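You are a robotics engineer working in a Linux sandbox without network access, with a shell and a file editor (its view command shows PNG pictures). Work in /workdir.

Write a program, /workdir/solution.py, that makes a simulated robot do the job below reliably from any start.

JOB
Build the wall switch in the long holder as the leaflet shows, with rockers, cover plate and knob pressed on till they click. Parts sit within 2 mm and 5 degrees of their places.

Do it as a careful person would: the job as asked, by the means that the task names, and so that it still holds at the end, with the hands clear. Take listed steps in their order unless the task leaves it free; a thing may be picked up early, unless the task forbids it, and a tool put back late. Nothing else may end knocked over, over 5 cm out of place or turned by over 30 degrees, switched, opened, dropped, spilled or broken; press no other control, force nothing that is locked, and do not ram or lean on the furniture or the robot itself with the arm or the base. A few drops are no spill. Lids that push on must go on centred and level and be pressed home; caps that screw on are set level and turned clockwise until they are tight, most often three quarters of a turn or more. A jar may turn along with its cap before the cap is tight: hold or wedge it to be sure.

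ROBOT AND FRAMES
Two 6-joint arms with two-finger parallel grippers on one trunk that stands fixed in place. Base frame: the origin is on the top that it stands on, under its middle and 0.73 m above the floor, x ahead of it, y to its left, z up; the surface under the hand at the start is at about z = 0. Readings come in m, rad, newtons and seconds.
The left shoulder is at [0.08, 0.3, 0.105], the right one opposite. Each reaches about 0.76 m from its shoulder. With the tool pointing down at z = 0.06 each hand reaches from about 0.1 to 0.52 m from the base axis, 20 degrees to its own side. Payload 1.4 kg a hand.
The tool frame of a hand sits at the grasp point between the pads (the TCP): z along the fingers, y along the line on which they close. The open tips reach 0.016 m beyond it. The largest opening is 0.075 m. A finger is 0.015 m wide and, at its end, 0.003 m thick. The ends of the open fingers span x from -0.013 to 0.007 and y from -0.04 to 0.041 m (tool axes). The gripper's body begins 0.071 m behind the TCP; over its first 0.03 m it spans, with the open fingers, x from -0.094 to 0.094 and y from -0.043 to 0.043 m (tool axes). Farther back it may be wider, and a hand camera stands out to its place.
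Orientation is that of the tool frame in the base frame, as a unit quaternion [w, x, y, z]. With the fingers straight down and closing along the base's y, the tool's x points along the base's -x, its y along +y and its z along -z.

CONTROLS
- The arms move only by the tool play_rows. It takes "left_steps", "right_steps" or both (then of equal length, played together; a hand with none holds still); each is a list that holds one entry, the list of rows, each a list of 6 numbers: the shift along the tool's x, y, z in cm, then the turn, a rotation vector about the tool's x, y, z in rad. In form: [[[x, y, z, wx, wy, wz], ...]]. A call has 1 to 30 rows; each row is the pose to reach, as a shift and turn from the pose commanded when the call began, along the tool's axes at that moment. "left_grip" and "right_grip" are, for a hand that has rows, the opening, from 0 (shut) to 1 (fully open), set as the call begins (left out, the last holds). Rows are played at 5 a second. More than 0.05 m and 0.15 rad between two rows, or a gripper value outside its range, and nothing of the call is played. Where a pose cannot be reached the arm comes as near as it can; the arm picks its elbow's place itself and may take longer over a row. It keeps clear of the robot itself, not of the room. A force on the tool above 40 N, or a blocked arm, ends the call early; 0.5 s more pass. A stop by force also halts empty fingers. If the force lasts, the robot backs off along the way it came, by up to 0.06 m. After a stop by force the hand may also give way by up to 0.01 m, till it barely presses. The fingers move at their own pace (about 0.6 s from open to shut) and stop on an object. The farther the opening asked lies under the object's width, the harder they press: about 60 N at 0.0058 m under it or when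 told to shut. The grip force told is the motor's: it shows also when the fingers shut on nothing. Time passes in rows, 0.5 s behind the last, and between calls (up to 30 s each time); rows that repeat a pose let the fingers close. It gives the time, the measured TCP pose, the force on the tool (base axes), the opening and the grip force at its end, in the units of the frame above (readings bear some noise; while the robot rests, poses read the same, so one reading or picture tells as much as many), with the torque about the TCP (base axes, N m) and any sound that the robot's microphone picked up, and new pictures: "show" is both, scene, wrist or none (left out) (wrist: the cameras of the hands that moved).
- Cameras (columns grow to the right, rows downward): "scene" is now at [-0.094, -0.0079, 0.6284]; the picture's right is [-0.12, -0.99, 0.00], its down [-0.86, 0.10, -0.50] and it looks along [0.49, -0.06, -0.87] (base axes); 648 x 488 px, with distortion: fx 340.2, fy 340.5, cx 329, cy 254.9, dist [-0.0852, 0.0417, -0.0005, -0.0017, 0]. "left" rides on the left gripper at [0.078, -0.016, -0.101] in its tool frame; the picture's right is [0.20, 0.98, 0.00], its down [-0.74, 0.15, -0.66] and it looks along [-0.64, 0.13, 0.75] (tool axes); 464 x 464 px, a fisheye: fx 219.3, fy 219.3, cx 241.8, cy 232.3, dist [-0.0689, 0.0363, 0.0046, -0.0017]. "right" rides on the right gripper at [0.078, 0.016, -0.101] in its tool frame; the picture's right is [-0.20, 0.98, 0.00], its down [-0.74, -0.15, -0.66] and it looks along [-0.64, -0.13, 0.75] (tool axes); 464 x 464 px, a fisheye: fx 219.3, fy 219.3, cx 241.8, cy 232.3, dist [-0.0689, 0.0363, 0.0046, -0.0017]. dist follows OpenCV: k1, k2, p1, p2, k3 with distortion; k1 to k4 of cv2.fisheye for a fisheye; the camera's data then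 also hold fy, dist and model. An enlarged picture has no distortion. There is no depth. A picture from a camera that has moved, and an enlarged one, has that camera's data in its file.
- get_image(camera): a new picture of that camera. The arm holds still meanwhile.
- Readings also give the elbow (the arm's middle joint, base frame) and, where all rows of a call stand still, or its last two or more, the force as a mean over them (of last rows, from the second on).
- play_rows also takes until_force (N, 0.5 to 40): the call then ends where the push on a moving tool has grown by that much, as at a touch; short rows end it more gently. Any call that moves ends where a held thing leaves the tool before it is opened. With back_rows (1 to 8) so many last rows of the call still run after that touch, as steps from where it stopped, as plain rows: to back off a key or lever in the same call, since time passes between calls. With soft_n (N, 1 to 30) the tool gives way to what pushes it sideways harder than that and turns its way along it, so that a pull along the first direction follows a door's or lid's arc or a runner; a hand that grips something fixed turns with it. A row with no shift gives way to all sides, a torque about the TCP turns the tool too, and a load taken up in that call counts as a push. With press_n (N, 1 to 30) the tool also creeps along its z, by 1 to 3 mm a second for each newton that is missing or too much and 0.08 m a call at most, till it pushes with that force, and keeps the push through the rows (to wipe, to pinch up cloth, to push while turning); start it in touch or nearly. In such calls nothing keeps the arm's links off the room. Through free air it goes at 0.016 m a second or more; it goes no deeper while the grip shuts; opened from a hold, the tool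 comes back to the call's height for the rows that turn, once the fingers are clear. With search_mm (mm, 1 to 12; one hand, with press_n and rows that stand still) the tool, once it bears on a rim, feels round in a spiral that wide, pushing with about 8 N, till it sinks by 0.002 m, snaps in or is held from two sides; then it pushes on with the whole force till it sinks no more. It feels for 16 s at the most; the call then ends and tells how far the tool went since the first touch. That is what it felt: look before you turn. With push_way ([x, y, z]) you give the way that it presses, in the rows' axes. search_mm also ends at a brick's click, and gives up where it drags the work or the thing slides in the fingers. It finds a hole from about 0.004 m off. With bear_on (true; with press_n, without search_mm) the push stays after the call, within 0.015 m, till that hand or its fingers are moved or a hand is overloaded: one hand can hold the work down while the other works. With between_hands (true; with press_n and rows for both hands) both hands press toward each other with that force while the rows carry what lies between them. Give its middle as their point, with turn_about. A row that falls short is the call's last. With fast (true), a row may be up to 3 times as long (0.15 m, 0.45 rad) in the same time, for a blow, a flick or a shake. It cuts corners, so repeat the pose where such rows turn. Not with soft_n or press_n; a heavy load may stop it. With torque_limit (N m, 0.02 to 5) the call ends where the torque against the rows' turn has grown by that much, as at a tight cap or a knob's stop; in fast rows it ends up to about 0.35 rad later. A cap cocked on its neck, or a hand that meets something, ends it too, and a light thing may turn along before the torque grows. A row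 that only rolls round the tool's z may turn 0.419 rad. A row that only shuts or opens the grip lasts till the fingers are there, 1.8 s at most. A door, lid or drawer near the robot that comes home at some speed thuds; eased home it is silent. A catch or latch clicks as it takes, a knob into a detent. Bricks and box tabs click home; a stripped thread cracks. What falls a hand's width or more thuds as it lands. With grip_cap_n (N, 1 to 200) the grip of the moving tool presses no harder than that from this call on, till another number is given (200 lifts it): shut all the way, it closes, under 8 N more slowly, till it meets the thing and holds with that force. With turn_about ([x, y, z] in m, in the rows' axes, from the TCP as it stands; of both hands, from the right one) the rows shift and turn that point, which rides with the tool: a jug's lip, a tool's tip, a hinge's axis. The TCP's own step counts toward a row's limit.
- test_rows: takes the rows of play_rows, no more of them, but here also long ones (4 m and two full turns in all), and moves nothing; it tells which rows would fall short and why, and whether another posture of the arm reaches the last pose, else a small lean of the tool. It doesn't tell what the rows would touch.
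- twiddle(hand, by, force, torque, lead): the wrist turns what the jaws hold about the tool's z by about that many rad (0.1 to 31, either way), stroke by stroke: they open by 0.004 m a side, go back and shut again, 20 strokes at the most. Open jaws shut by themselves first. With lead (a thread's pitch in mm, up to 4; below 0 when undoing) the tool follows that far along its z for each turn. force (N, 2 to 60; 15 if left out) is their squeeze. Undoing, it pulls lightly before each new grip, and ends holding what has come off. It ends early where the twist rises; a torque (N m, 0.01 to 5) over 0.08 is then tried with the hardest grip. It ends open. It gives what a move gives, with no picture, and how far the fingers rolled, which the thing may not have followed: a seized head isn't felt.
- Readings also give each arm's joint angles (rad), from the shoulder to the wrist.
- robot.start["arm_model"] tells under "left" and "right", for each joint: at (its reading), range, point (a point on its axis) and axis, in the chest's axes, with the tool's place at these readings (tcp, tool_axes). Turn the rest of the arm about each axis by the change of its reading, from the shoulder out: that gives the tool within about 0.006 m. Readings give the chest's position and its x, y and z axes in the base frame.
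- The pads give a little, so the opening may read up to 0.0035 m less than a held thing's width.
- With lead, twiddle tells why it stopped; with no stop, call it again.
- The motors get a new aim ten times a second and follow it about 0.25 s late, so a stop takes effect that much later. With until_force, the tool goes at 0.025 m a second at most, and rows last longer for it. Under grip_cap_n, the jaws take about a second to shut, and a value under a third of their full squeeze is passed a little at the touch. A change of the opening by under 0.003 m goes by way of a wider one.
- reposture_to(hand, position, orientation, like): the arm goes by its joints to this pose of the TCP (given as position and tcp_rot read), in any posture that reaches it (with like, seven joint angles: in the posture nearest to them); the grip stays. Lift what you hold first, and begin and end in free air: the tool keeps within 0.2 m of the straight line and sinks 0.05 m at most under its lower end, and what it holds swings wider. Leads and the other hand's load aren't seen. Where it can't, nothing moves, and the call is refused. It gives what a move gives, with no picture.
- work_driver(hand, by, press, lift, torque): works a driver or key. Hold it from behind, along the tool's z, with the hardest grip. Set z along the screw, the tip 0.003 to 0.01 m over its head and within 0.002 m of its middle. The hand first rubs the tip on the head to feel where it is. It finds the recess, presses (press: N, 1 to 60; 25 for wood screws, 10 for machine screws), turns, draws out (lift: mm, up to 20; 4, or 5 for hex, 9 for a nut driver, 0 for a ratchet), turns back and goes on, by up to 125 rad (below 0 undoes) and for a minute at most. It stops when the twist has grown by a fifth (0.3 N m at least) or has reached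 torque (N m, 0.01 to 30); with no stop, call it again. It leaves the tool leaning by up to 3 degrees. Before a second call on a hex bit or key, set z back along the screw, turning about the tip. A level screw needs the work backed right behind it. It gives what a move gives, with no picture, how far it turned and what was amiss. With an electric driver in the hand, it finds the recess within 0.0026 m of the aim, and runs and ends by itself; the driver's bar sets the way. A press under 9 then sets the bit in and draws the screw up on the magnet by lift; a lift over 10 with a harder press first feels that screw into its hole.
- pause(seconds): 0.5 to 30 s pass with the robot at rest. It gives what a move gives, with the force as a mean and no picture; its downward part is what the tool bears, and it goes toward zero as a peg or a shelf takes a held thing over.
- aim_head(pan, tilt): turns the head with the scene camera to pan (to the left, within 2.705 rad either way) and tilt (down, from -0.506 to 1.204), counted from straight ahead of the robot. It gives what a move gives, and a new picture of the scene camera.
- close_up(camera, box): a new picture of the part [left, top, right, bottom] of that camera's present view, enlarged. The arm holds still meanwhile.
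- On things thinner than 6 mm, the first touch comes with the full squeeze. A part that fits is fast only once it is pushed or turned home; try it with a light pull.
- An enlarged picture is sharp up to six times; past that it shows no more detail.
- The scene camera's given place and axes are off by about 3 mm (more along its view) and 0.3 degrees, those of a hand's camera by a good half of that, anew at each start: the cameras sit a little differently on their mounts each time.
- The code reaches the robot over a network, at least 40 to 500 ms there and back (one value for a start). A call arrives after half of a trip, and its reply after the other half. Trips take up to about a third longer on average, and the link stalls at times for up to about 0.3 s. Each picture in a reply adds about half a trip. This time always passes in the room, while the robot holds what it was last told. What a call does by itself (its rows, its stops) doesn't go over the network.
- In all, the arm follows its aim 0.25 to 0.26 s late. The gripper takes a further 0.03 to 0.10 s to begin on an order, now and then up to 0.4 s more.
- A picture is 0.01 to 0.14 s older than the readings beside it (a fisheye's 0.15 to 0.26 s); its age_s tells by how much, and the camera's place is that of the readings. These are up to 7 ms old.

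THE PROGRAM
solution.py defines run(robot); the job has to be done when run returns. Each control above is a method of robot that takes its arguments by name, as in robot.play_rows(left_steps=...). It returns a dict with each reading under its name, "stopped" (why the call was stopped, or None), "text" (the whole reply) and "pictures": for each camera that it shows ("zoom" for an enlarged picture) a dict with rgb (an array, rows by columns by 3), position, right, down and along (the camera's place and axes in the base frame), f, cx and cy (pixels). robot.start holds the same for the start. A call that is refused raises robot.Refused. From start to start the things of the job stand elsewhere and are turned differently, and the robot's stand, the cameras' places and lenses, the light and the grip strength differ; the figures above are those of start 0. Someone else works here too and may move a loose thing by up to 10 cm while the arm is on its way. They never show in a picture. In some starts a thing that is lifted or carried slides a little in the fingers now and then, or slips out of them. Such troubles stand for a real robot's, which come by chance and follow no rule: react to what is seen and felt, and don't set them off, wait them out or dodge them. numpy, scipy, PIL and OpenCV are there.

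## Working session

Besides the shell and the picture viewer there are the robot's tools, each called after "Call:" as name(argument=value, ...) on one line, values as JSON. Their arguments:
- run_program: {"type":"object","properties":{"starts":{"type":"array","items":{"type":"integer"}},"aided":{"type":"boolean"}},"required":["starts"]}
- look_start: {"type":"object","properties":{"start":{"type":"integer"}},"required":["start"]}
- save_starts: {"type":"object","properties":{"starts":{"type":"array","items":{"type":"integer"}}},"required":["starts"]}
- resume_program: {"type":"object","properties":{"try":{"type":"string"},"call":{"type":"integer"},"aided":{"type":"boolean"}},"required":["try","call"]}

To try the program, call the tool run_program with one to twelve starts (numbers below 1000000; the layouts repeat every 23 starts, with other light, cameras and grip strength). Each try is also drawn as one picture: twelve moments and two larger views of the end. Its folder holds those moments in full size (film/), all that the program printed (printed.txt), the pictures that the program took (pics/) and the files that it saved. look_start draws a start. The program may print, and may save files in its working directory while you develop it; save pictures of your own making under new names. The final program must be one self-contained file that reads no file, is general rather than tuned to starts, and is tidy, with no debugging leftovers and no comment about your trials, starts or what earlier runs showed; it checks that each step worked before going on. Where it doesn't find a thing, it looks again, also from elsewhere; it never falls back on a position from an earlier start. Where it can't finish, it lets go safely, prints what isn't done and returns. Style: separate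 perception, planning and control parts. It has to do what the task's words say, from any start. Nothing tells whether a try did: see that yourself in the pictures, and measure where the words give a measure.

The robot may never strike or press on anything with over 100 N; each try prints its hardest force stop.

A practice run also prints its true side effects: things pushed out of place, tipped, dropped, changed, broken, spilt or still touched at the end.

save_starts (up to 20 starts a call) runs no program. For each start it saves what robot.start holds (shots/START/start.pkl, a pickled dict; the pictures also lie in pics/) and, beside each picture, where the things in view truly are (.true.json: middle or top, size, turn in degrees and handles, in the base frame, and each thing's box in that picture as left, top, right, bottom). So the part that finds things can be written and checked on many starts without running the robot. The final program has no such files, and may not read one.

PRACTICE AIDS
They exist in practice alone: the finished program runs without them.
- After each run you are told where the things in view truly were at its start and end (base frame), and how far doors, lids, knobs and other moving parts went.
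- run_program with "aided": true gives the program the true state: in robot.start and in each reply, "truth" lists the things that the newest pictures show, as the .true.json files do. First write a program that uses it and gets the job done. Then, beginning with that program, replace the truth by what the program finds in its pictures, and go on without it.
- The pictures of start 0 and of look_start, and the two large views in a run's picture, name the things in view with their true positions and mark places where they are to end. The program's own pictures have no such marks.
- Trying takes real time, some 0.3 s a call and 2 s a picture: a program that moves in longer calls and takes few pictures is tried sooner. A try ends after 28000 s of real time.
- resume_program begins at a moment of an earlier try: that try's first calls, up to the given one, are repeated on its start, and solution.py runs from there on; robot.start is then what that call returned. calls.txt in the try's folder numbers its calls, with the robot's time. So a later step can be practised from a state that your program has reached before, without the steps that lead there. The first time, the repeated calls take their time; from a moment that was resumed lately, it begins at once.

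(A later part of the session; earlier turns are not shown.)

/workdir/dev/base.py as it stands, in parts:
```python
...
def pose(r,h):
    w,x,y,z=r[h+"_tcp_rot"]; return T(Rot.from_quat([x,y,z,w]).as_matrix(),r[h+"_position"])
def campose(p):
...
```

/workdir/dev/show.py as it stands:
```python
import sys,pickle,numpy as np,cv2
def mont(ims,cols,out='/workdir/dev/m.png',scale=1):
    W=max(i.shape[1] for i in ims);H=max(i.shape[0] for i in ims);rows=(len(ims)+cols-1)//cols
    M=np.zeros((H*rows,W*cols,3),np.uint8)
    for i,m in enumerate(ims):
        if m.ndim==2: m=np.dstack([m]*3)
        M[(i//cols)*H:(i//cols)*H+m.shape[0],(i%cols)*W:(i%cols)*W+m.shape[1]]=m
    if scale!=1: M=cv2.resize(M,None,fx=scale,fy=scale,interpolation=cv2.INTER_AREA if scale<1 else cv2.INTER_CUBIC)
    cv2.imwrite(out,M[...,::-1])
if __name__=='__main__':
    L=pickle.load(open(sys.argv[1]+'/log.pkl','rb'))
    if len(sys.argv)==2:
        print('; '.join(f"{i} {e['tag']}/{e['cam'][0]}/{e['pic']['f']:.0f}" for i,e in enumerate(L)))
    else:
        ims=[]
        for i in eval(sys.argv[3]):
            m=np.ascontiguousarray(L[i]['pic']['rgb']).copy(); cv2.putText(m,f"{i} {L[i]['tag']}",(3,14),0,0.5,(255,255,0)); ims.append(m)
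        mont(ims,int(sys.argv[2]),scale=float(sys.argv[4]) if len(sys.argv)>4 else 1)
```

View /workdir/dev/m2.png

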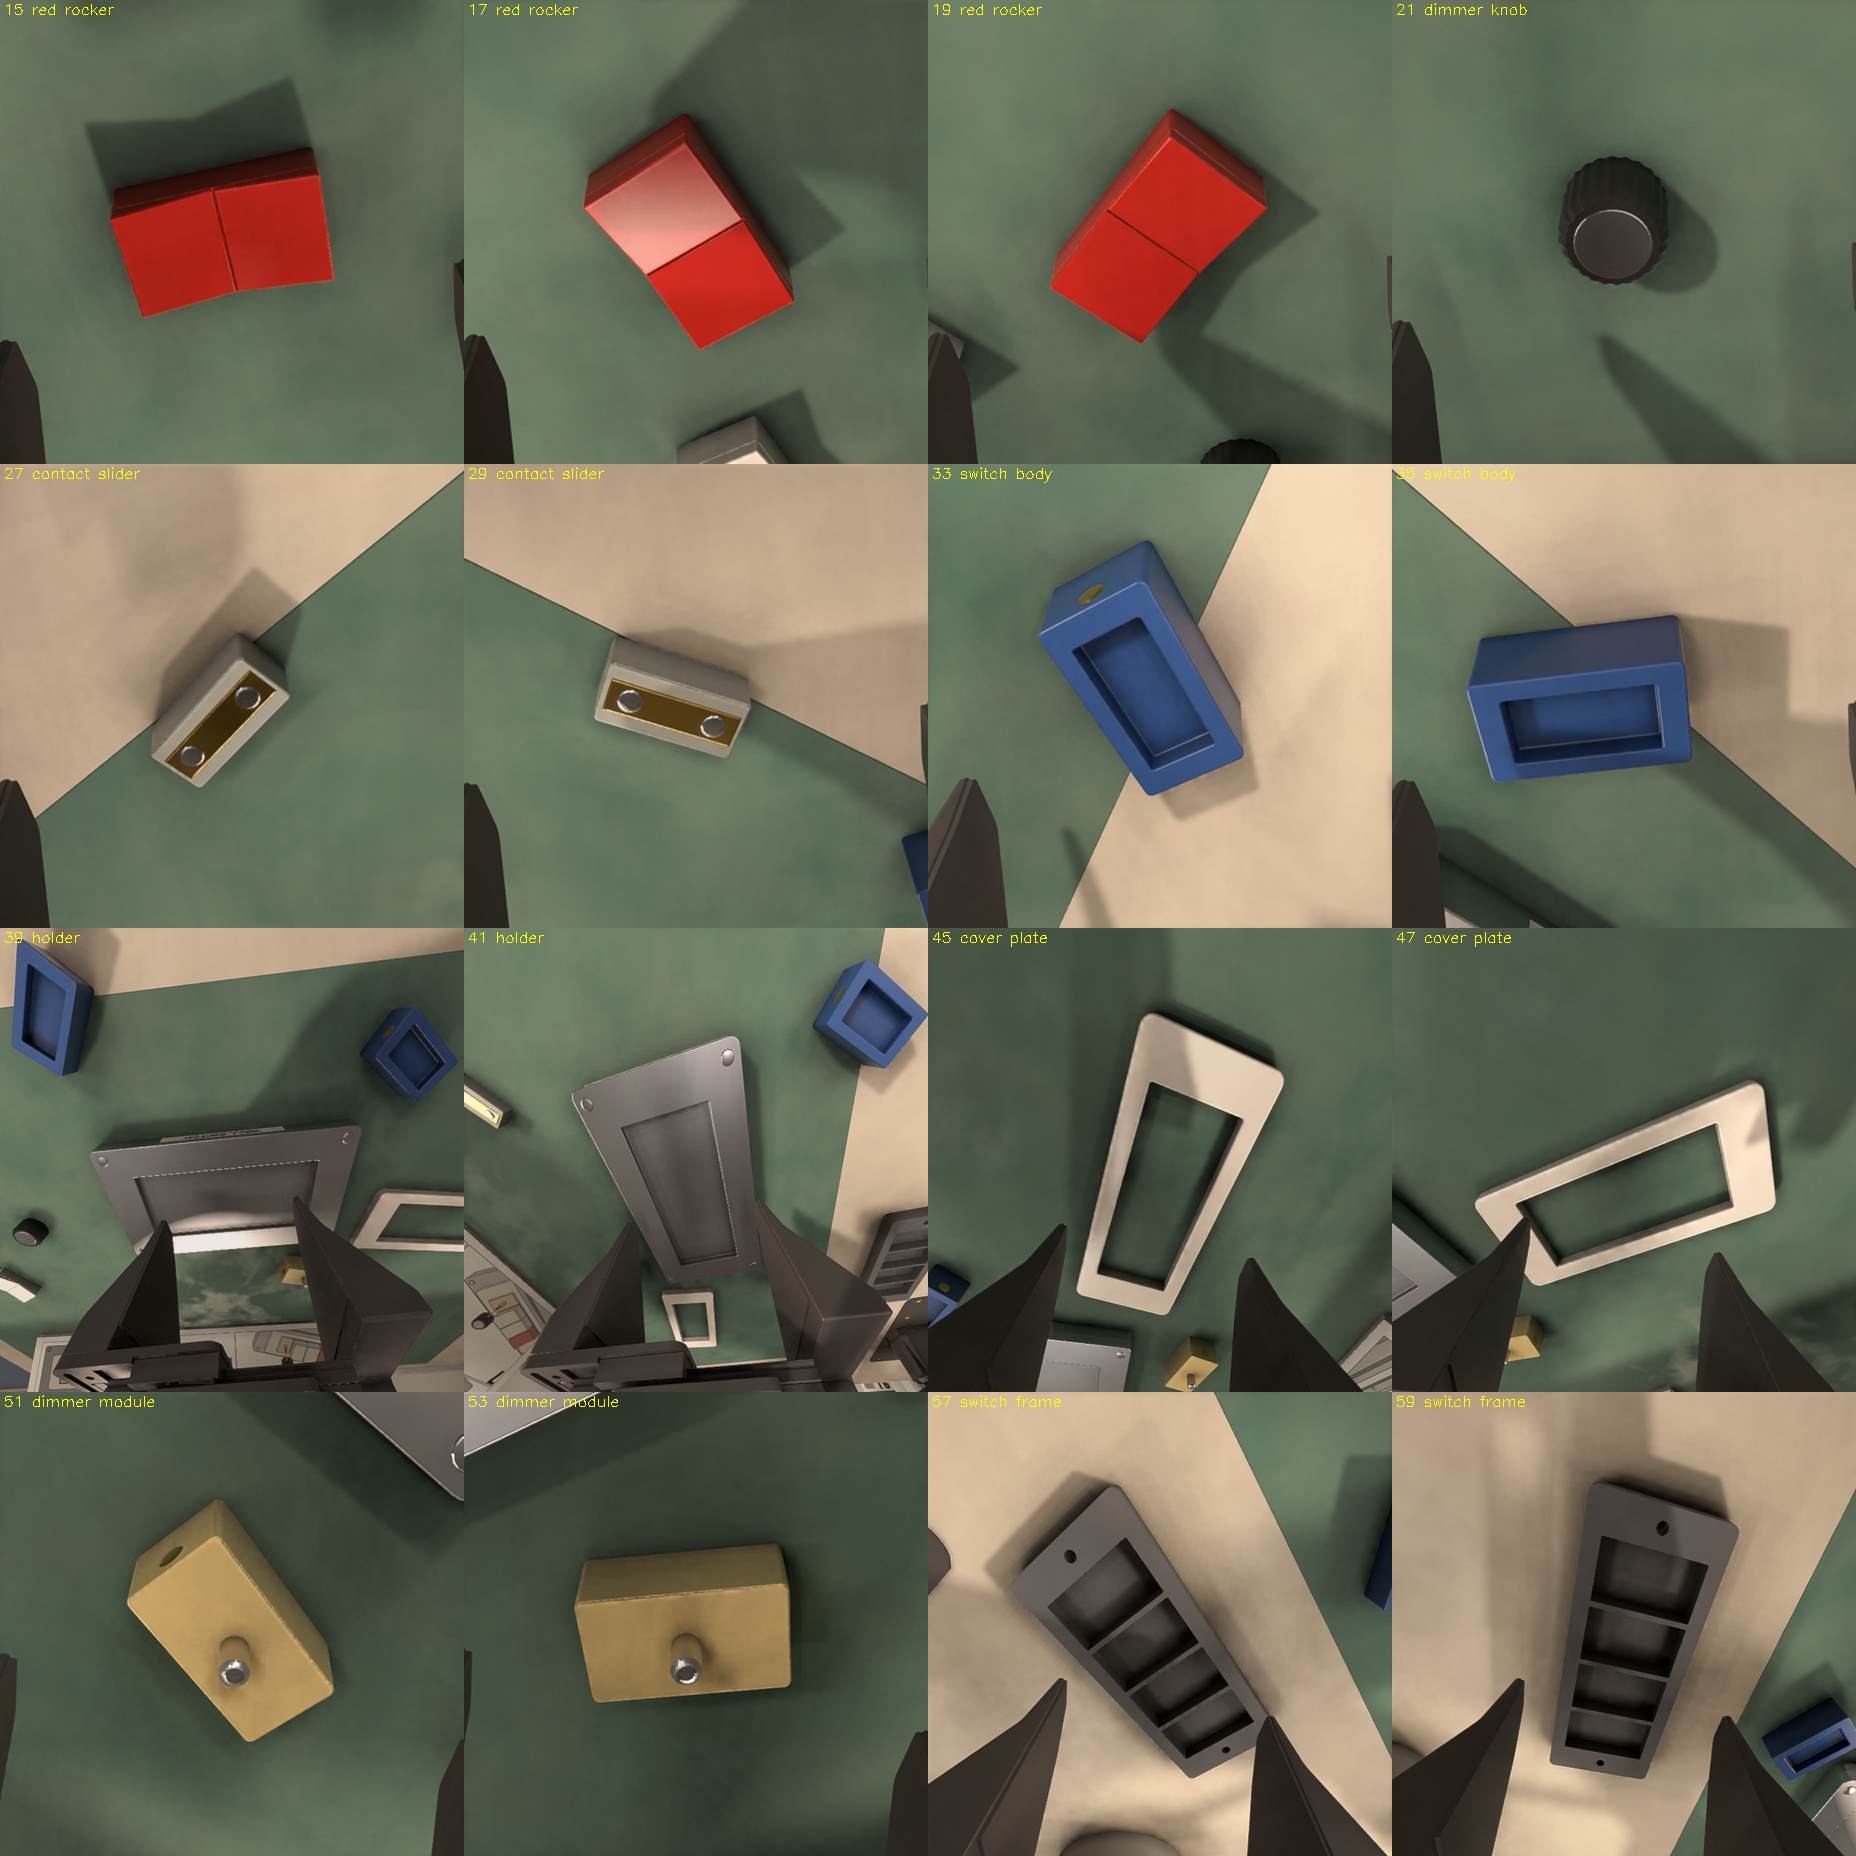

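View /workdir/dev/m.png

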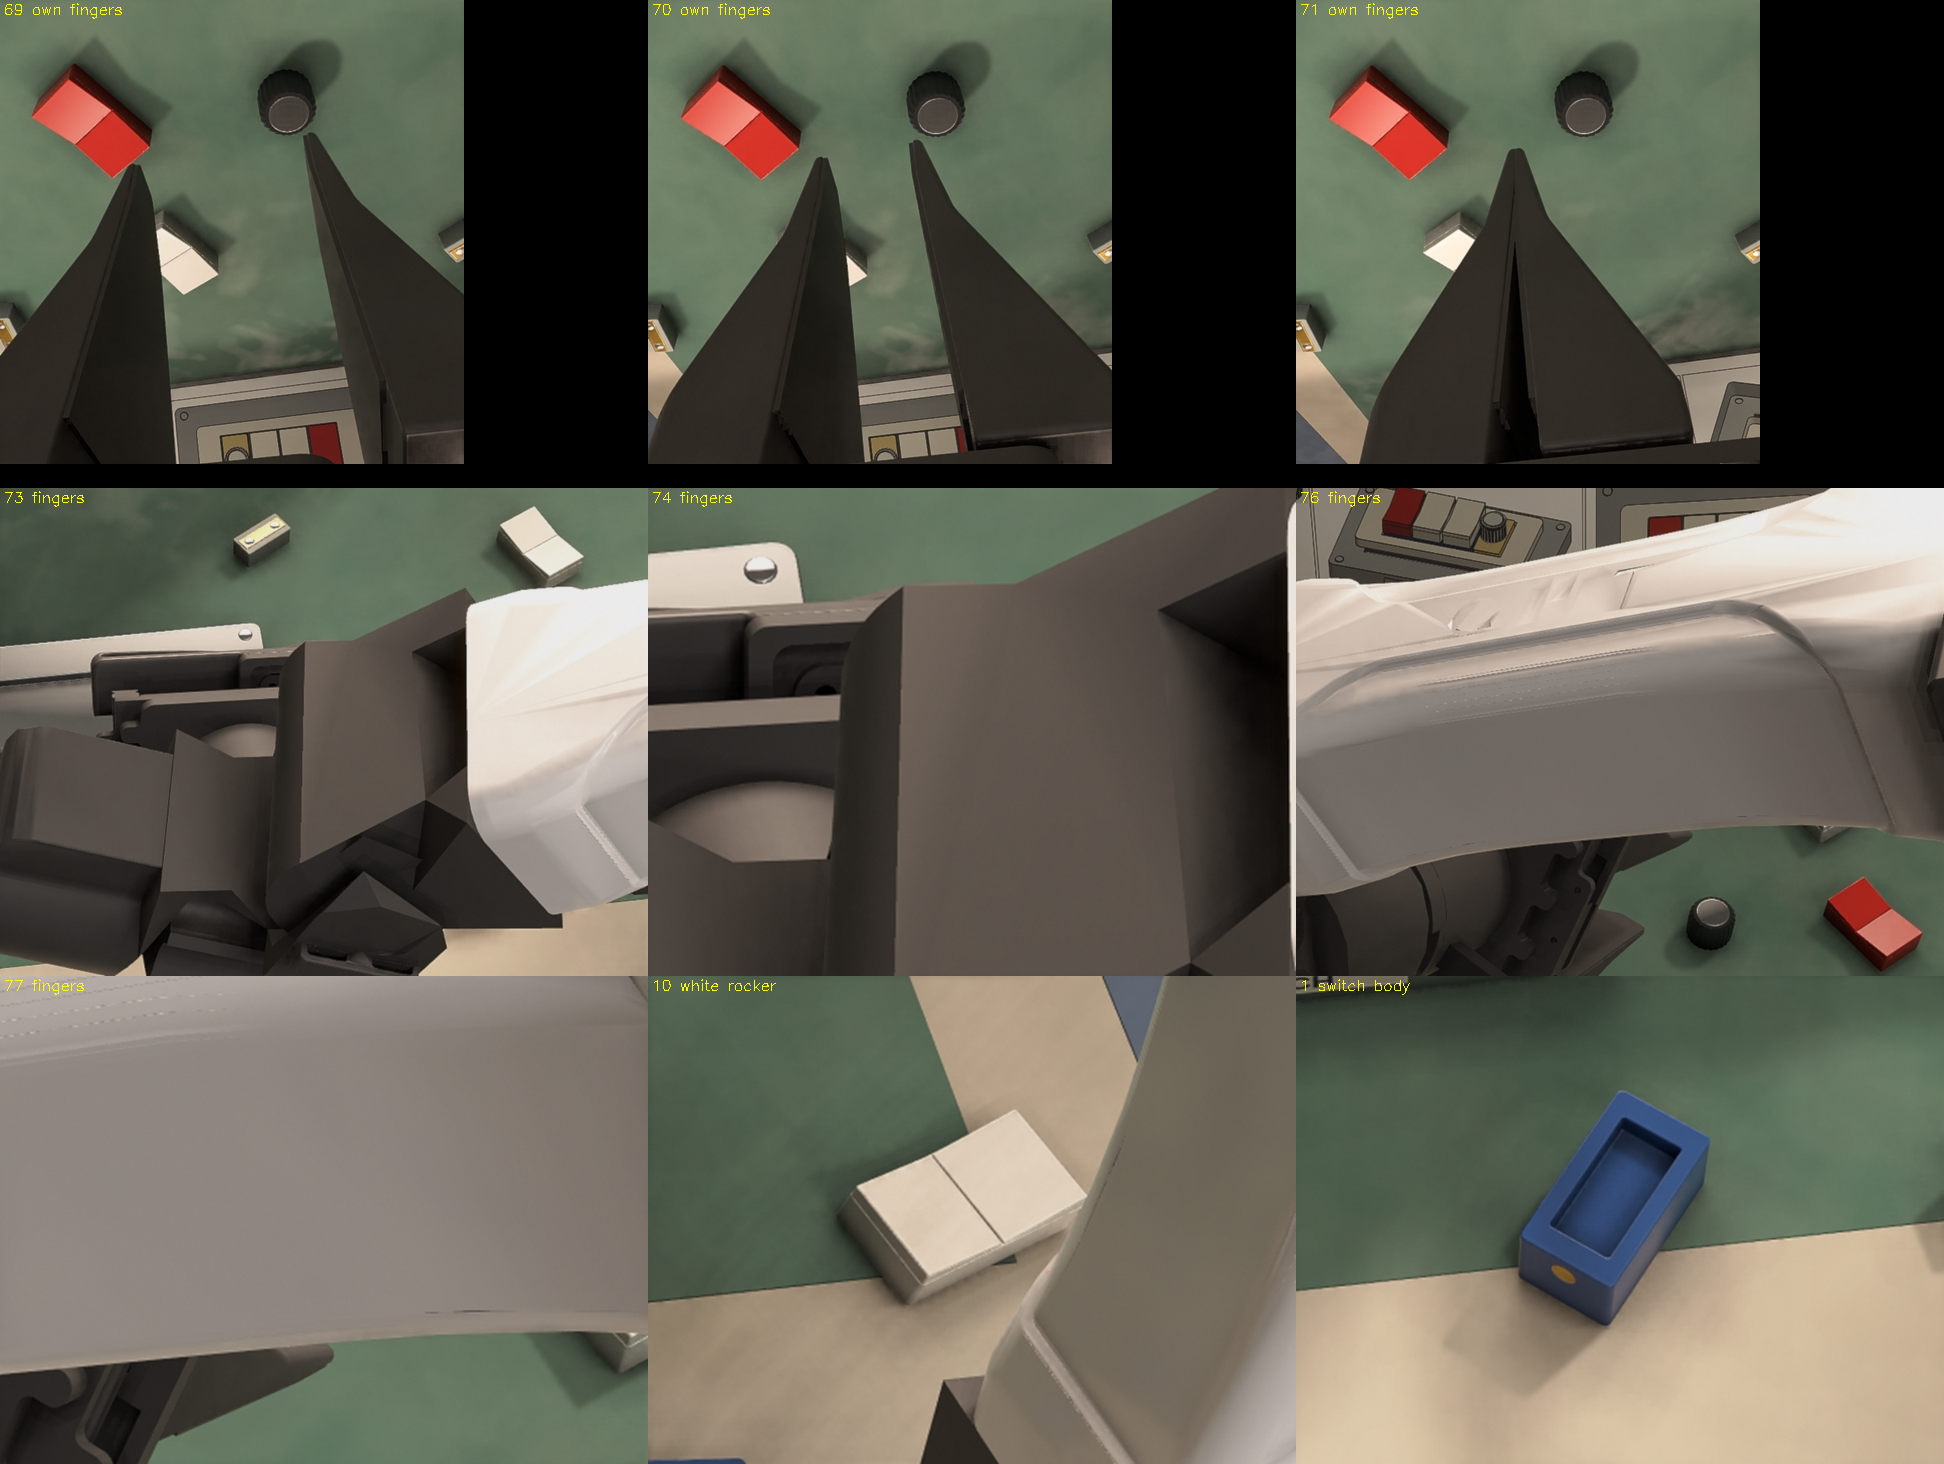

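```bash
cd /workdir; cat > src/00_head.py <<'EOF'
"""Builds the wall switch in its holder, in the order that the leaflet shows.

The file has five parts: geometry, the kit's shapes, perception, planning and control.
Every part is located by fitting its edges to camera pictures.  The arms' own readings
are a few degrees off, so each hand is steered by what its camera sees.
Lengths are in metres unless a name or a docstring says millimetres; angles are in radians.
"""
import heapq
import itertools
from dataclasses import dataclass, field

import cv2
import numpy as np
from scipy import fft
from scipy.spatial import ConvexHull
from scipy.spatial.transform import Rotation

MM = 0.001
DEG = np.pi / 180
UP = np.array([0.0, 0.0, 1.0])
HANDS = ("left", "right")
EOF
cat > src/10_geometry.py <<'EOF'
# ======================================================================================
# Geometry
# ======================================================================================

def rigid(turn=(0, 0, 0), shift=(0, 0, 0)):
    """A 4 x 4 pose from a rotation (vector or matrix) and a position."""
    turn = np.asarray(turn, float)
    pose = np.eye(4)
    pose[:3, :3] = turn if turn.ndim == 2 else cv2.Rodrigues(turn)[0]
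    pose[:3, 3] = shift
    return pose


def flat(x=0.0, y=0.0, z=0.0, yaw=0.0):
    """A level pose."""
    return rigid((0, 0, yaw), (x, y, z))


def inverse(pose):
    return rigid(pose[:3, :3].T, -pose[:3, :3].T @ pose[:3, 3])


def carry(pose, points):
    """Points given in a pose's axes, in the axes that the pose is given in."""
    return np.asarray(points, float) @ pose[:3, :3].T + pose[:3, 3]


def turn_of(pose):
    return Rotation.from_matrix(pose[:3, :3]).as_rotvec()


def offset_of(pose):
    """Shift and rotation vector of a pose, as six numbers."""
    return np.concatenate([pose[:3, 3], turn_of(pose)])


def nudged(pose, offset):
    """A pose moved by six numbers along and about its own axes."""
    return pose @ rigid(offset[3:], offset[:3])


def raised(pose, height):
    return flat(z=height) @ pose


def yaw_of(pose):
    return np.arctan2(pose[1, 0], pose[0, 0])


def tilt_of(pose):
    return np.arccos(np.clip(pose[2, 2], -1, 1))


def apart(first, second):
    """Level distance between two poses."""
    return np.linalg.norm(first[:2, 3] - second[:2, 3])


def wrapped(angle, period=2 * np.pi):
    return (angle + period / 2) % period - period / 2


def unit(vectors):
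    vectors = np.asarray(vectors, float)
    return vectors / (np.linalg.norm(vectors, axis=-1, keepdims=True) + 1e-12)


def steps_between(first, last, length, angle):
    """Evenly spaced poses after the first up to the last, no farther apart than given."""
    turn = turn_of(inverse(first) @ last)
    shift = last[:3, 3] - first[:3, 3]
    count = max(1, int(np.ceil(max(np.linalg.norm(shift) / length, np.linalg.norm(turn) / angle))))
    return [rigid(first[:3, :3] @ rigid(turn * k / count)[:3, :3], first[:3, 3] + shift * k / count)
            for k in range(1, count + 1)]


def box_corners(low, high):
    return np.array(list(itertools.product(*zip(low, high))), float)


class Solid:
    """A convex body, kept as its corners and its bounding planes."""

    def __init__(self, corners, planes=None):
        self.corners = np.asarray(corners, float)
        if planes is None:
            planes = np.unique(ConvexHull(self.corners).equations.round(7), axis=0)
        self.planes = planes

    def moved(self, pose):
        return Solid(carry(pose, self.corners), self.planes @ inverse(pose))

    def distance(self, points):
        """A lower bound of each point's distance from the body; negative inside it."""
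        return (points @ self.planes[:, :3].T + self.planes[:, 3]).max(axis=-1)

    def hides(self, eye, points, margin=0.0):
        """Which of the points the body, grown by a margin, hides from the eye."""
        at_eye = self.planes[:, :3] @ eye + self.planes[:, 3] - margin
        rate = (points - eye) @ self.planes[:, :3].T
        crossing = -at_eye / np.where(np.abs(rate) < 1e-12, 1e-12, rate)
        enter = np.where(rate <= -1e-12, crossing, 0.0).max(axis=1)
        leave = np.where(rate > -1e-12, crossing, 1.0).min(axis=1)
        return np.maximum(enter, 0.0) < np.minimum(leave, 1.0)
EOF
cat > src/20_shape.py <<'EOF'
# ======================================================================================
# The kit's shapes
# ======================================================================================

class Shape:
    """A thing's edges as sample points, and the solids that it fills.  Drawn in millimetres.

    A sample has a place, a direction, the normals of the two faces that meet there, the
    radius that rounds them off, a weight and, inside a pocket, the mouth it is seen through.
    """

    NO_MOUTH = (0, 0, 0, 0, 0)

    def __init__(self, pitch):
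        self.pitch = pitch
        self.rows = []
        self.solids = []
        self._table = None

    def sample(self, place, direction, first, second, radius=0.0, weight=1.0, mouth=NO_MOUTH):
        first, second = unit(first), unit(second)
        axis = np.asarray(place, float) - radius * (first + second) / (1 + first @ second)
        self.rows.append([*axis * MM, *unit(direction), *first, *second, radius * MM, weight,
                          *np.multiply(mouth, MM)])

    def line(self, start, end, first=UP, second=UP, **style):
        start, end = np.asarray(start, float), np.asarray(end, float)
        count = self.count(np.linalg.norm(end - start))
        for share in (np.arange(count) + 0.5) / count:
            self.sample(start + share * (end - start), end - start, first, second, **style)
        return self

    def count(self, length):
        return max(1, int(round(length / self.pitch)))

    def outline(self, size, z, middle=(0, 0), trim=0.5, face=1, wall=0, **style):
        """Four sides of a level rectangle; face: up or down; wall: outward, inward or none."""
        for axis, sign in itertools.product((0, 1), (-1, 1)):
            out, along = sign * np.eye(3)[axis], np.eye(3)[1 - axis]
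            centre = np.array([*middle, z]) + out * size[axis] / 2
            half = along * (size[1 - axis] / 2 - trim)
            first = face * UP if face else wall * out
            self.line(centre - half, centre + half, first, wall * out if wall else first, **style)
        return self

    def circle(self, diameter, z, middle=(0, 0), face=1, wall=0, arc=(0, 2 * np.pi), **style):
        count = self.count((arc[1] - arc[0]) * diameter / 2)
        for angle in arc[0] + (arc[1] - arc[0]) * (np.arange(count) + 0.5) / count:
            out = np.array([np.cos(angle), np.sin(angle), 0.0])
            self.sample(np.array([*middle, z]) + out * diameter / 2, np.cross(UP, out),
                        face * UP, wall * out if wall else face * UP, **style)
        return self

    def posts(self, size, low, high, corner):
        """The four upright, rounded edges of a block."""
        for sx, sy in itertools.product((-1, 1), repeat=2):
            x, y = sx * size[0] / 2, sy * size[1] / 2
            self.line((x, y, low + 0.5), (x, y, high - 0.5), (sx, 0, 0), (0, sy, 0), radius=corner)
        return self

    def fill(self, size, low, high):
        corners = box_corners((-size[0] / 2, -size[1] / 2, low), (size[0] / 2, size[1] / 2, high))
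        self.solids.append(Solid(corners * MM))
        return self

    def block(self, size, height, corner, bevel):
        self.outline(size, height, trim=corner, wall=1, radius=bevel)
        self.outline(size, 0, trim=corner, face=-1, wall=1, radius=bevel, weight=0.5)
        return self.posts(size, 0, height, corner)

    def pocket(self, size, top, floor, middle=(0, 0), bevel=0.0, floor_weight=0.3):
        mouth = (*middle, top, size[0] / 2, size[1] / 2)
        self.outline(size, top, middle, trim=1.0, wall=-1, radius=bevel)
        return self.outline(size, floor, middle, trim=1.0, face=0, wall=-1, weight=floor_weight, mouth=mouth)

    @property
    def table(self):
        if self._table is None:
            self._table = np.array(self.rows)
        return self._table

    def seen_from(self, eye):
        """Places, directions and weights of the samples; the weight is 0 where one can't be seen."""
        table = self.table
        axis, direction, first, second = (table[:, k:k + 3] for k in (0, 3, 6, 9))
        radius, weight, mouth = table[:, 12], table[:, 13], table[:, 14:]
        ray = unit(eye - axis)
        facing = ((first * ray).sum(1) > 0.02).astype(int) + ((second * ray).sum(1) > 0.02)
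        crest = unit(first + second)
        rim = unit(np.cross(direction, ray))
        rim *= np.sign((rim * crest).sum(1))[:, None]
        places = axis + radius[:, None] * np.where(facing[:, None] == 2, crest, rim)
        soft = (facing == 2) & (radius > 0.9 * MM)
        at_mouth = places + ray * ((mouth[:, 2] - places[:, 2]) / np.maximum(ray[:, 2], 1e-3))[:, None]
        sunk = (mouth[:, 3] > 0) & (np.abs(at_mouth[:, :2] - mouth[:, :2]) > mouth[:, 3:]).any(1)
        slant = np.linalg.norm(np.cross(direction, ray), axis=1)
        return places, direction, weight * slant * ((facing > 0) & ~soft & ~sunk)


class Group:
    """Several shapes at fixed poses, seen as one; they may hide each other."""

    def __init__(self, members):
        self.members = list(members)
        self.owned = [[solid.moved(pose) for solid in shape.solids] for shape, pose, _ in self.members]
        self.solids = [solid for solids in self.owned for solid in solids]

    def seen_from(self, eye):
        parts = []
        for index, (shape, pose, trust) in enumerate(self.members):
            places, directions, weights = shape.seen_from(carry(inverse(pose), eye))
            places, weights = carry(pose, places), weights * trust
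            for other, solids in enumerate(self.owned):
                for solid in solids if other != index else ():
                    weights = weights * ~solid.hides(eye, places, 0.1 * MM)
            parts.append((places, directions @ pose[:3, :3].T, weights))
        return tuple(np.concatenate(column) for column in zip(*parts))
EOF
cat > src/30_view.py <<'EOF'
# ======================================================================================
# Perception
# ======================================================================================

class View:
    """One picture with its lens and the camera's pose."""

    def __init__(self, picture):
        self.rgb = np.ascontiguousarray(picture["rgb"])
        self.height, self.width = self.rgb.shape[:2]
        left, _, right = np.linalg.svd(np.array([picture[k] for k in ("right", "down", "along")], float).T)
        self.pose = rigid(left @ right, picture["position"])
        self.focal = np.array([picture["f"], picture.get("fy", picture["f"])], float)
        self.centre = np.array([picture["cx"], picture["cy"]], float)
        self.model = picture.get("model")
        self.dist = picture.get("dist")
        self.tone = cv2.GaussianBlur(np.log(self.rgb.astype(np.float32) + 30), (0, 0), 0.7)

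    def pixels(self, points):
        """Where points given in the camera's axes show."""
        points = np.asarray(points, float)
        side, depth = points[..., :2], points[..., 2:]
        if self.model == "fisheye":
            angle = np.arctan2(np.linalg.norm(side, axis=-1, keepdims=True), depth)
            bend = sum(k * np.minimum(angle, 1.5) ** (2 * n + 2) for n, k in enumerate(self.dist))
            plane = unit(side) * angle * (1 + bend)
        else:
            plane = side / np.maximum(depth, 1e-3)
            if self.dist is not None:
                k1, k2, p1, p2, k3 = self.dist
                x, y = plane[..., :1], plane[..., 1:]
                r2 = np.minimum(x * x + y * y, 4.0)
                plane = plane * (1 + k1 * r2 + k2 * r2 ** 2 + k3 * r2 ** 3) + np.concatenate(
                    [2 * p1 * x * y + p2 * (r2 + 2 * x * x), p1 * (r2 + 2 * y * y) + 2 * p2 * x * y], -1)
        return plane * self.focal + self.centre

    def shows(self, pixels, border=2.0):
        """Which of these pixel positions lie in the picture."""
        size = np.array([self.width - 1, self.height - 1])
        inside = ((pixels >= border) & (pixels <= size - border)).all(axis=-1)
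        if self.model == "fisheye":
            inside &= np.linalg.norm(pixels - self.centre, axis=-1) < self.width / 2 - border
        return inside

    @staticmethod
    def lookup(image, pixels):
        """The image's values at a two-dimensional array of pixel positions."""
        return cv2.remap(image, pixels.astype(np.float32), None, cv2.INTER_LINEAR,
                         borderMode=cv2.BORDER_REPLICATE)

    def edges_across(self, pixels, normals, reach):
        """Offsets and strengths of the edges met along each normal within a reach in pixels."""
        steps = np.arange(-reach - 2, reach + 3)
        line = pixels[:, None] + steps[None, :, None] * normals[:, None]
        aside = 1.5 * (normals[:, ::-1] * (1, -1))[:, None]
        before, on, after = (self.lookup(self.tone, line + k * aside) for k in (-1, 0, 1))
        profile = (before + on + after) / 3
        slope = np.linalg.norm(profile[:, 2:] - profile[:, :-2], axis=2) / 2
        askew = np.linalg.norm(after - before, axis=2)[:, 2:-2] / 3
        low, mid, high = slope[:, :-2], slope[:, 1:-1], slope[:, 2:]
        peak = (mid > low) & (mid >= high) & self.shows(line[:, 2:-2], 1.0)
        offsets = steps[2:-2] + 0.5 * (high - low) / np.maximum(2 * mid - low - high, 1e-6) * peak
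        return offsets, np.maximum(mid - 1.2 * askew - 0.006, 0) * peak


@dataclass
class Trace:
    """The samples of a shape that a view shows."""
    index: np.ndarray
    places: np.ndarray
    weights: np.ndarray
    pixels: np.ndarray
    normals: np.ndarray
    share: float


@dataclass
class Fit:
    """A shape's pose in the camera's axes, how sure it is, and how well the picture bears it out."""
    pose: np.ndarray
    information: np.ndarray
    support: float
    share: float


def trace(view, shape, pose, screens=()):
    """Projects a shape at a pose in the camera's axes; screens are (solid, margin) in those axes."""
    places, directions, weights = shape.seen_from(inverse(pose)[:3, 3])
    index = np.flatnonzero(weights > 0)
    points = carry(pose, places[index])
    pixels = view.pixels(points)
    keep = view.shows(pixels) & (points[:, 2] > 0.01)
    for solid, margin in screens:
        keep &= ~solid.hides(np.zeros(3), points, margin)
    index, points, pixels = index[keep], points[keep], pixels[keep]
    along = unit(view.pixels(points + 0.2 * MM * directions[index] @ pose[:3, :3].T) - pixels)
    return Trace(index, places[index], weights[index], pixels, along[:, ::-1] * (1, -1),
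                 weights[index].sum() / max(weights.sum(), 1e-9))


def sensitivity(view, pose, traced):
    """How each sample moves along its normal, in pixels, with the six offsets of the pose."""
    points = carry(pose, traced.places)
    step = 0.01 * MM
    pull = np.stack([((view.pixels(points + step * axis) - traced.pixels) * traced.normals).sum(1) / step
                     for axis in pose[:3, :3].T], axis=1)
    return np.hstack([pull, np.cross(traced.places, pull)])


def match_edges(view, traced, blur):
    """For each sample the offset to the edge that it most likely belongs to, and the belief in it."""
    offsets, strengths = view.edges_across(traced.pixels, traced.normals, int(2.5 * blur + 1.5))
    likeness = strengths * np.exp(-0.5 * (offsets / blur) ** 2)
    total = likeness.sum(1)
    return (likeness * offsets).sum(1) / (total + 1e-9), total / (total + 0.012)


def fit_shape(view, shape, expected, sureness, start=None, screens=(), blurs=(4, 3, 2, 1.5, 1.2, 1, 1, 1)):
    """Fits a shape's edges to a picture, given an expected pose and that pose's information matrix."""
    pose = expected if start is None else start
    information = np.zeros((6, 6))
    for blur in blurs:
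        traced = trace(view, shape, pose, screens)
        if len(traced.index) < 8:
            return Fit(pose, np.zeros((6, 6)), 0.0, 0.0)
        misses, belief = match_edges(view, traced, blur)
        rates = sensitivity(view, pose, traced)
        weighted = rates * (traced.weights * belief / (2.0 * blur) ** 2)[:, None]
        information = weighted.T @ rates
        drift = offset_of(inverse(expected) @ pose)
        pose = nudged(pose, np.linalg.solve(information + sureness, weighted.T @ misses - sureness @ drift))
    return Fit(pose, information, *support_of(view, shape, pose, screens))


def support_of(view, shape, pose, screens=()):
    """The share of the shape's shown edges that the picture has too, and the share that is shown."""
    traced = trace(view, shape, pose, screens)
    if len(traced.index) < 8:
        return 0.0, 0.0
    offsets, strengths = view.edges_across(traced.pixels, traced.normals, 3)
    slack = np.clip(0.3 * MM * view.focal[0] / np.linalg.norm(carry(pose, traced.places), axis=1), 1.0, 2.5)
    best = (strengths * (np.abs(offsets) < slack[:, None])).max(axis=1)
    return float(np.average(np.minimum(best / 0.012, 1.0), weights=traced.weights)), traced.share


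def sureness_of(shift, height, tilt, yaw):
    """The information matrix of a pose with these spreads."""
    return np.diag(1.0 / np.array([shift, shift, height, tilt, tilt, yaw]) ** 2)


def edge_field(tone, spread=1.0):
    """Edge directions as complex numbers of doubled angle, near 1 in size on a clear edge."""
    gx = cv2.Sobel(tone, cv2.CV_32F, 1, 0, scale=1 / 8)
    gy = cv2.Sobel(tone, cv2.CV_32F, 0, 1, scale=1 / 8)
    xx, yy, xy = (gx * gx).sum(2), (gy * gy).sum(2), (gx * gy).sum(2)
    energy = xx + yy
    level = 0.5 * energy + 0.5 * cv2.dilate(energy, np.ones((3, 3), np.uint8)) + 0.03 ** 2
    return (cv2.GaussianBlur((xx - yy) / level, (0, 0), spread)
            + 1j * cv2.GaussianBlur(2 * xy / level, (0, 0), spread)).astype(np.complex64)


class Matcher:
    """Slides edge templates over an edge field."""

    def __init__(self, edges, margin):
        self.size = tuple(fft.next_fast_len(n + margin) for n in edges.shape)
        self.spectrum = fft.fft2(edges, self.size)

    def scores(self, pixels, normals, weights):
        """The template's score for each shift, as rows by columns; negative shifts wrap round."""
        template = np.zeros(self.size, np.complex64)
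        columns, rows = np.rint(pixels).astype(int).T
        np.add.at(template, (rows % self.size[0], columns % self.size[1]),
                  weights / weights.sum() * (normals[:, 0] + 1j * normals[:, 1]) ** 2)
        return fft.ifft2(self.spectrum * np.conj(fft.fft2(template))).real


def peaks_of(scores, count, radius, least):
    """(score, row, column) of the best local maxima."""
    scores = np.ascontiguousarray(scores, np.float32)
    tops = (scores >= cv2.dilate(scores, np.ones((2 * radius + 1,) * 2, np.uint8))) & (scores > least)
    return sorted(((scores[r, c], r, c) for r, c in zip(*np.nonzero(tops))), reverse=True)[:count]


def seek_shape(view, shape, expected, sureness, reach, screens=(), variants=((0,) * 6,), tries=3):
    """Fits a shape that may lie up to a reach aside from where it is expected."""
    distance = np.linalg.norm(expected[:3, 3])
    scale = view.focal[0] / distance
    shrink = int(np.clip(round(0.7 * MM * scale), 1, 4))
    span = int(reach * scale / shrink) + 1
    tone = cv2.resize(view.tone, None, fx=1 / shrink, fy=1 / shrink, interpolation=cv2.INTER_AREA)
    matcher = Matcher(edge_field(tone), 2 * span)
    shifts = np.arange(-span, span + 1)
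    guesses = []
    for variant in variants:
        pose = nudged(expected, variant)
        traced = trace(view, shape, pose, screens)
        if len(traced.index) < 8:
            continue
        scores = matcher.scores((traced.pixels + 0.5) / shrink - 0.5, traced.normals, traced.weights)
        middle = carry(pose, np.average(traced.places, axis=0, weights=traced.weights))
        rates = np.stack([view.pixels(middle + MM * axis) - view.pixels(middle) for axis in np.eye(3)], 1) / MM
        for score, row, column in peaks_of(scores[np.ix_(shifts, shifts)], 2, 2, 0.02):
            move = np.linalg.pinv(rates) @ (shrink * shifts[[column, row]])
            guesses.append((score, rigid(shift=move) @ pose))
    guesses.sort(key=lambda guess: -guess[0])
    blurs = (1.8 * shrink, 1.5 * shrink, 1.2 * shrink, max(shrink, 1.2), max(0.7 * shrink, 1.2), 1.2, 1, 1, 1)
    fits = [fit_shape(view, shape, expected, sureness, start, screens, blurs)
            for start in [pose for _, pose in guesses[:tries]] + [expected]]
    return max(fits, key=lambda fit: fit.support * min(1.0, fit.share / max(fits[-1].share, 1e-3) + 0.2))
EOF
cat > dev/lib.py <<'EOF'
"""loads src/*.py into one namespace, plus drawing helpers"""
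import glob,pickle,json,sys,time
for _f in sorted(glob.glob('/workdir/src/*.py')):
    exec(compile(open(_f).read(),_f,'exec'))
from show import mont
np.set_printoptions(precision=2, suppress=True, linewidth=200)
def draw(view,shape,pose,screens=(),img=None,col=None,up=1):
    if img is None: img=cv2.resize(view.rgb,None,fx=up,fy=up,interpolation=cv2.INTER_CUBIC)
    t=trace(view,shape,pose,screens)
    if len(t.index)==0: return img
    m,b=match_edges(view,t,1.0)
    for p,bb in zip(t.pixels,b):
        c=col or ((0,255,0) if bb>0.5 else (255,0,255))
        q=(p+0.5)*up-0.5
        cv2.circle(img,(int(round(q[0]*8)),int(round(q[1]*8))),7,c,-1,cv2.LINE_AA,3)
    return img
def label(img,s):
    cv2.putText(img,s,(3,14),0,0.5,(0,0,0),3); cv2.putText(img,s,(3,14),0,0.5,(255,255,0)); return img
def o6(T): 
    o=offset_of(T); return np.r_[o[:3]*1000,o[3:]/DEG]
def rpose(r,h):
    w,x,y,z=r[h+"_tcp_rot"]; return rigid(Rotation.from_quat([x,y,z,w]).as_matrix(),r[h+"_position"])
EOF
cat > dev/t1.py <<'EOF'
from lib import *
L=pickle.load(open('/workdir/runs/006_start0/log.pkl','rb'))
ims=[]
def rect(i,x,y,z,yaw,w,h,s):
    v=View(L[i]['pic']); g=np.stack(np.meshgrid(np.arange(-w/2,w/2,1/s),-np.arange(-h/2,h/2,1/s)),-1)*MM
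    P=carry(inverse(v.pose)@flat(x,y,z,yaw*DEG),np.dstack([g,0*g[...,0]]))
    m=View.lookup(v.rgb,v.pixels(P)); o=m.copy()
    for k in range(0,w+1,10): cv2.line(o,(k*s,0),(k*s,h*s),(255,255,0))
    for k in range(0,h+1,10): cv2.line(o,(0,k*s),(w*s,k*s),(255,255,0))
    ims.append(cv2.addWeighted(m,.8,o,.2,0))
rect(13,0.315,-0.01,0.016,-91.5,200,120,4)
rect(0,0.132,0.119,0.012,-91,160,80,5)
rect(11,0.363,0.182,0.008,81-180,160,80,5)
rect(2,0.205,-0.167,0.010,99-180,40,20,20)
mont(ims,2)
EOF
cd dev; python3 t1.py
```

```text
(no output)
```

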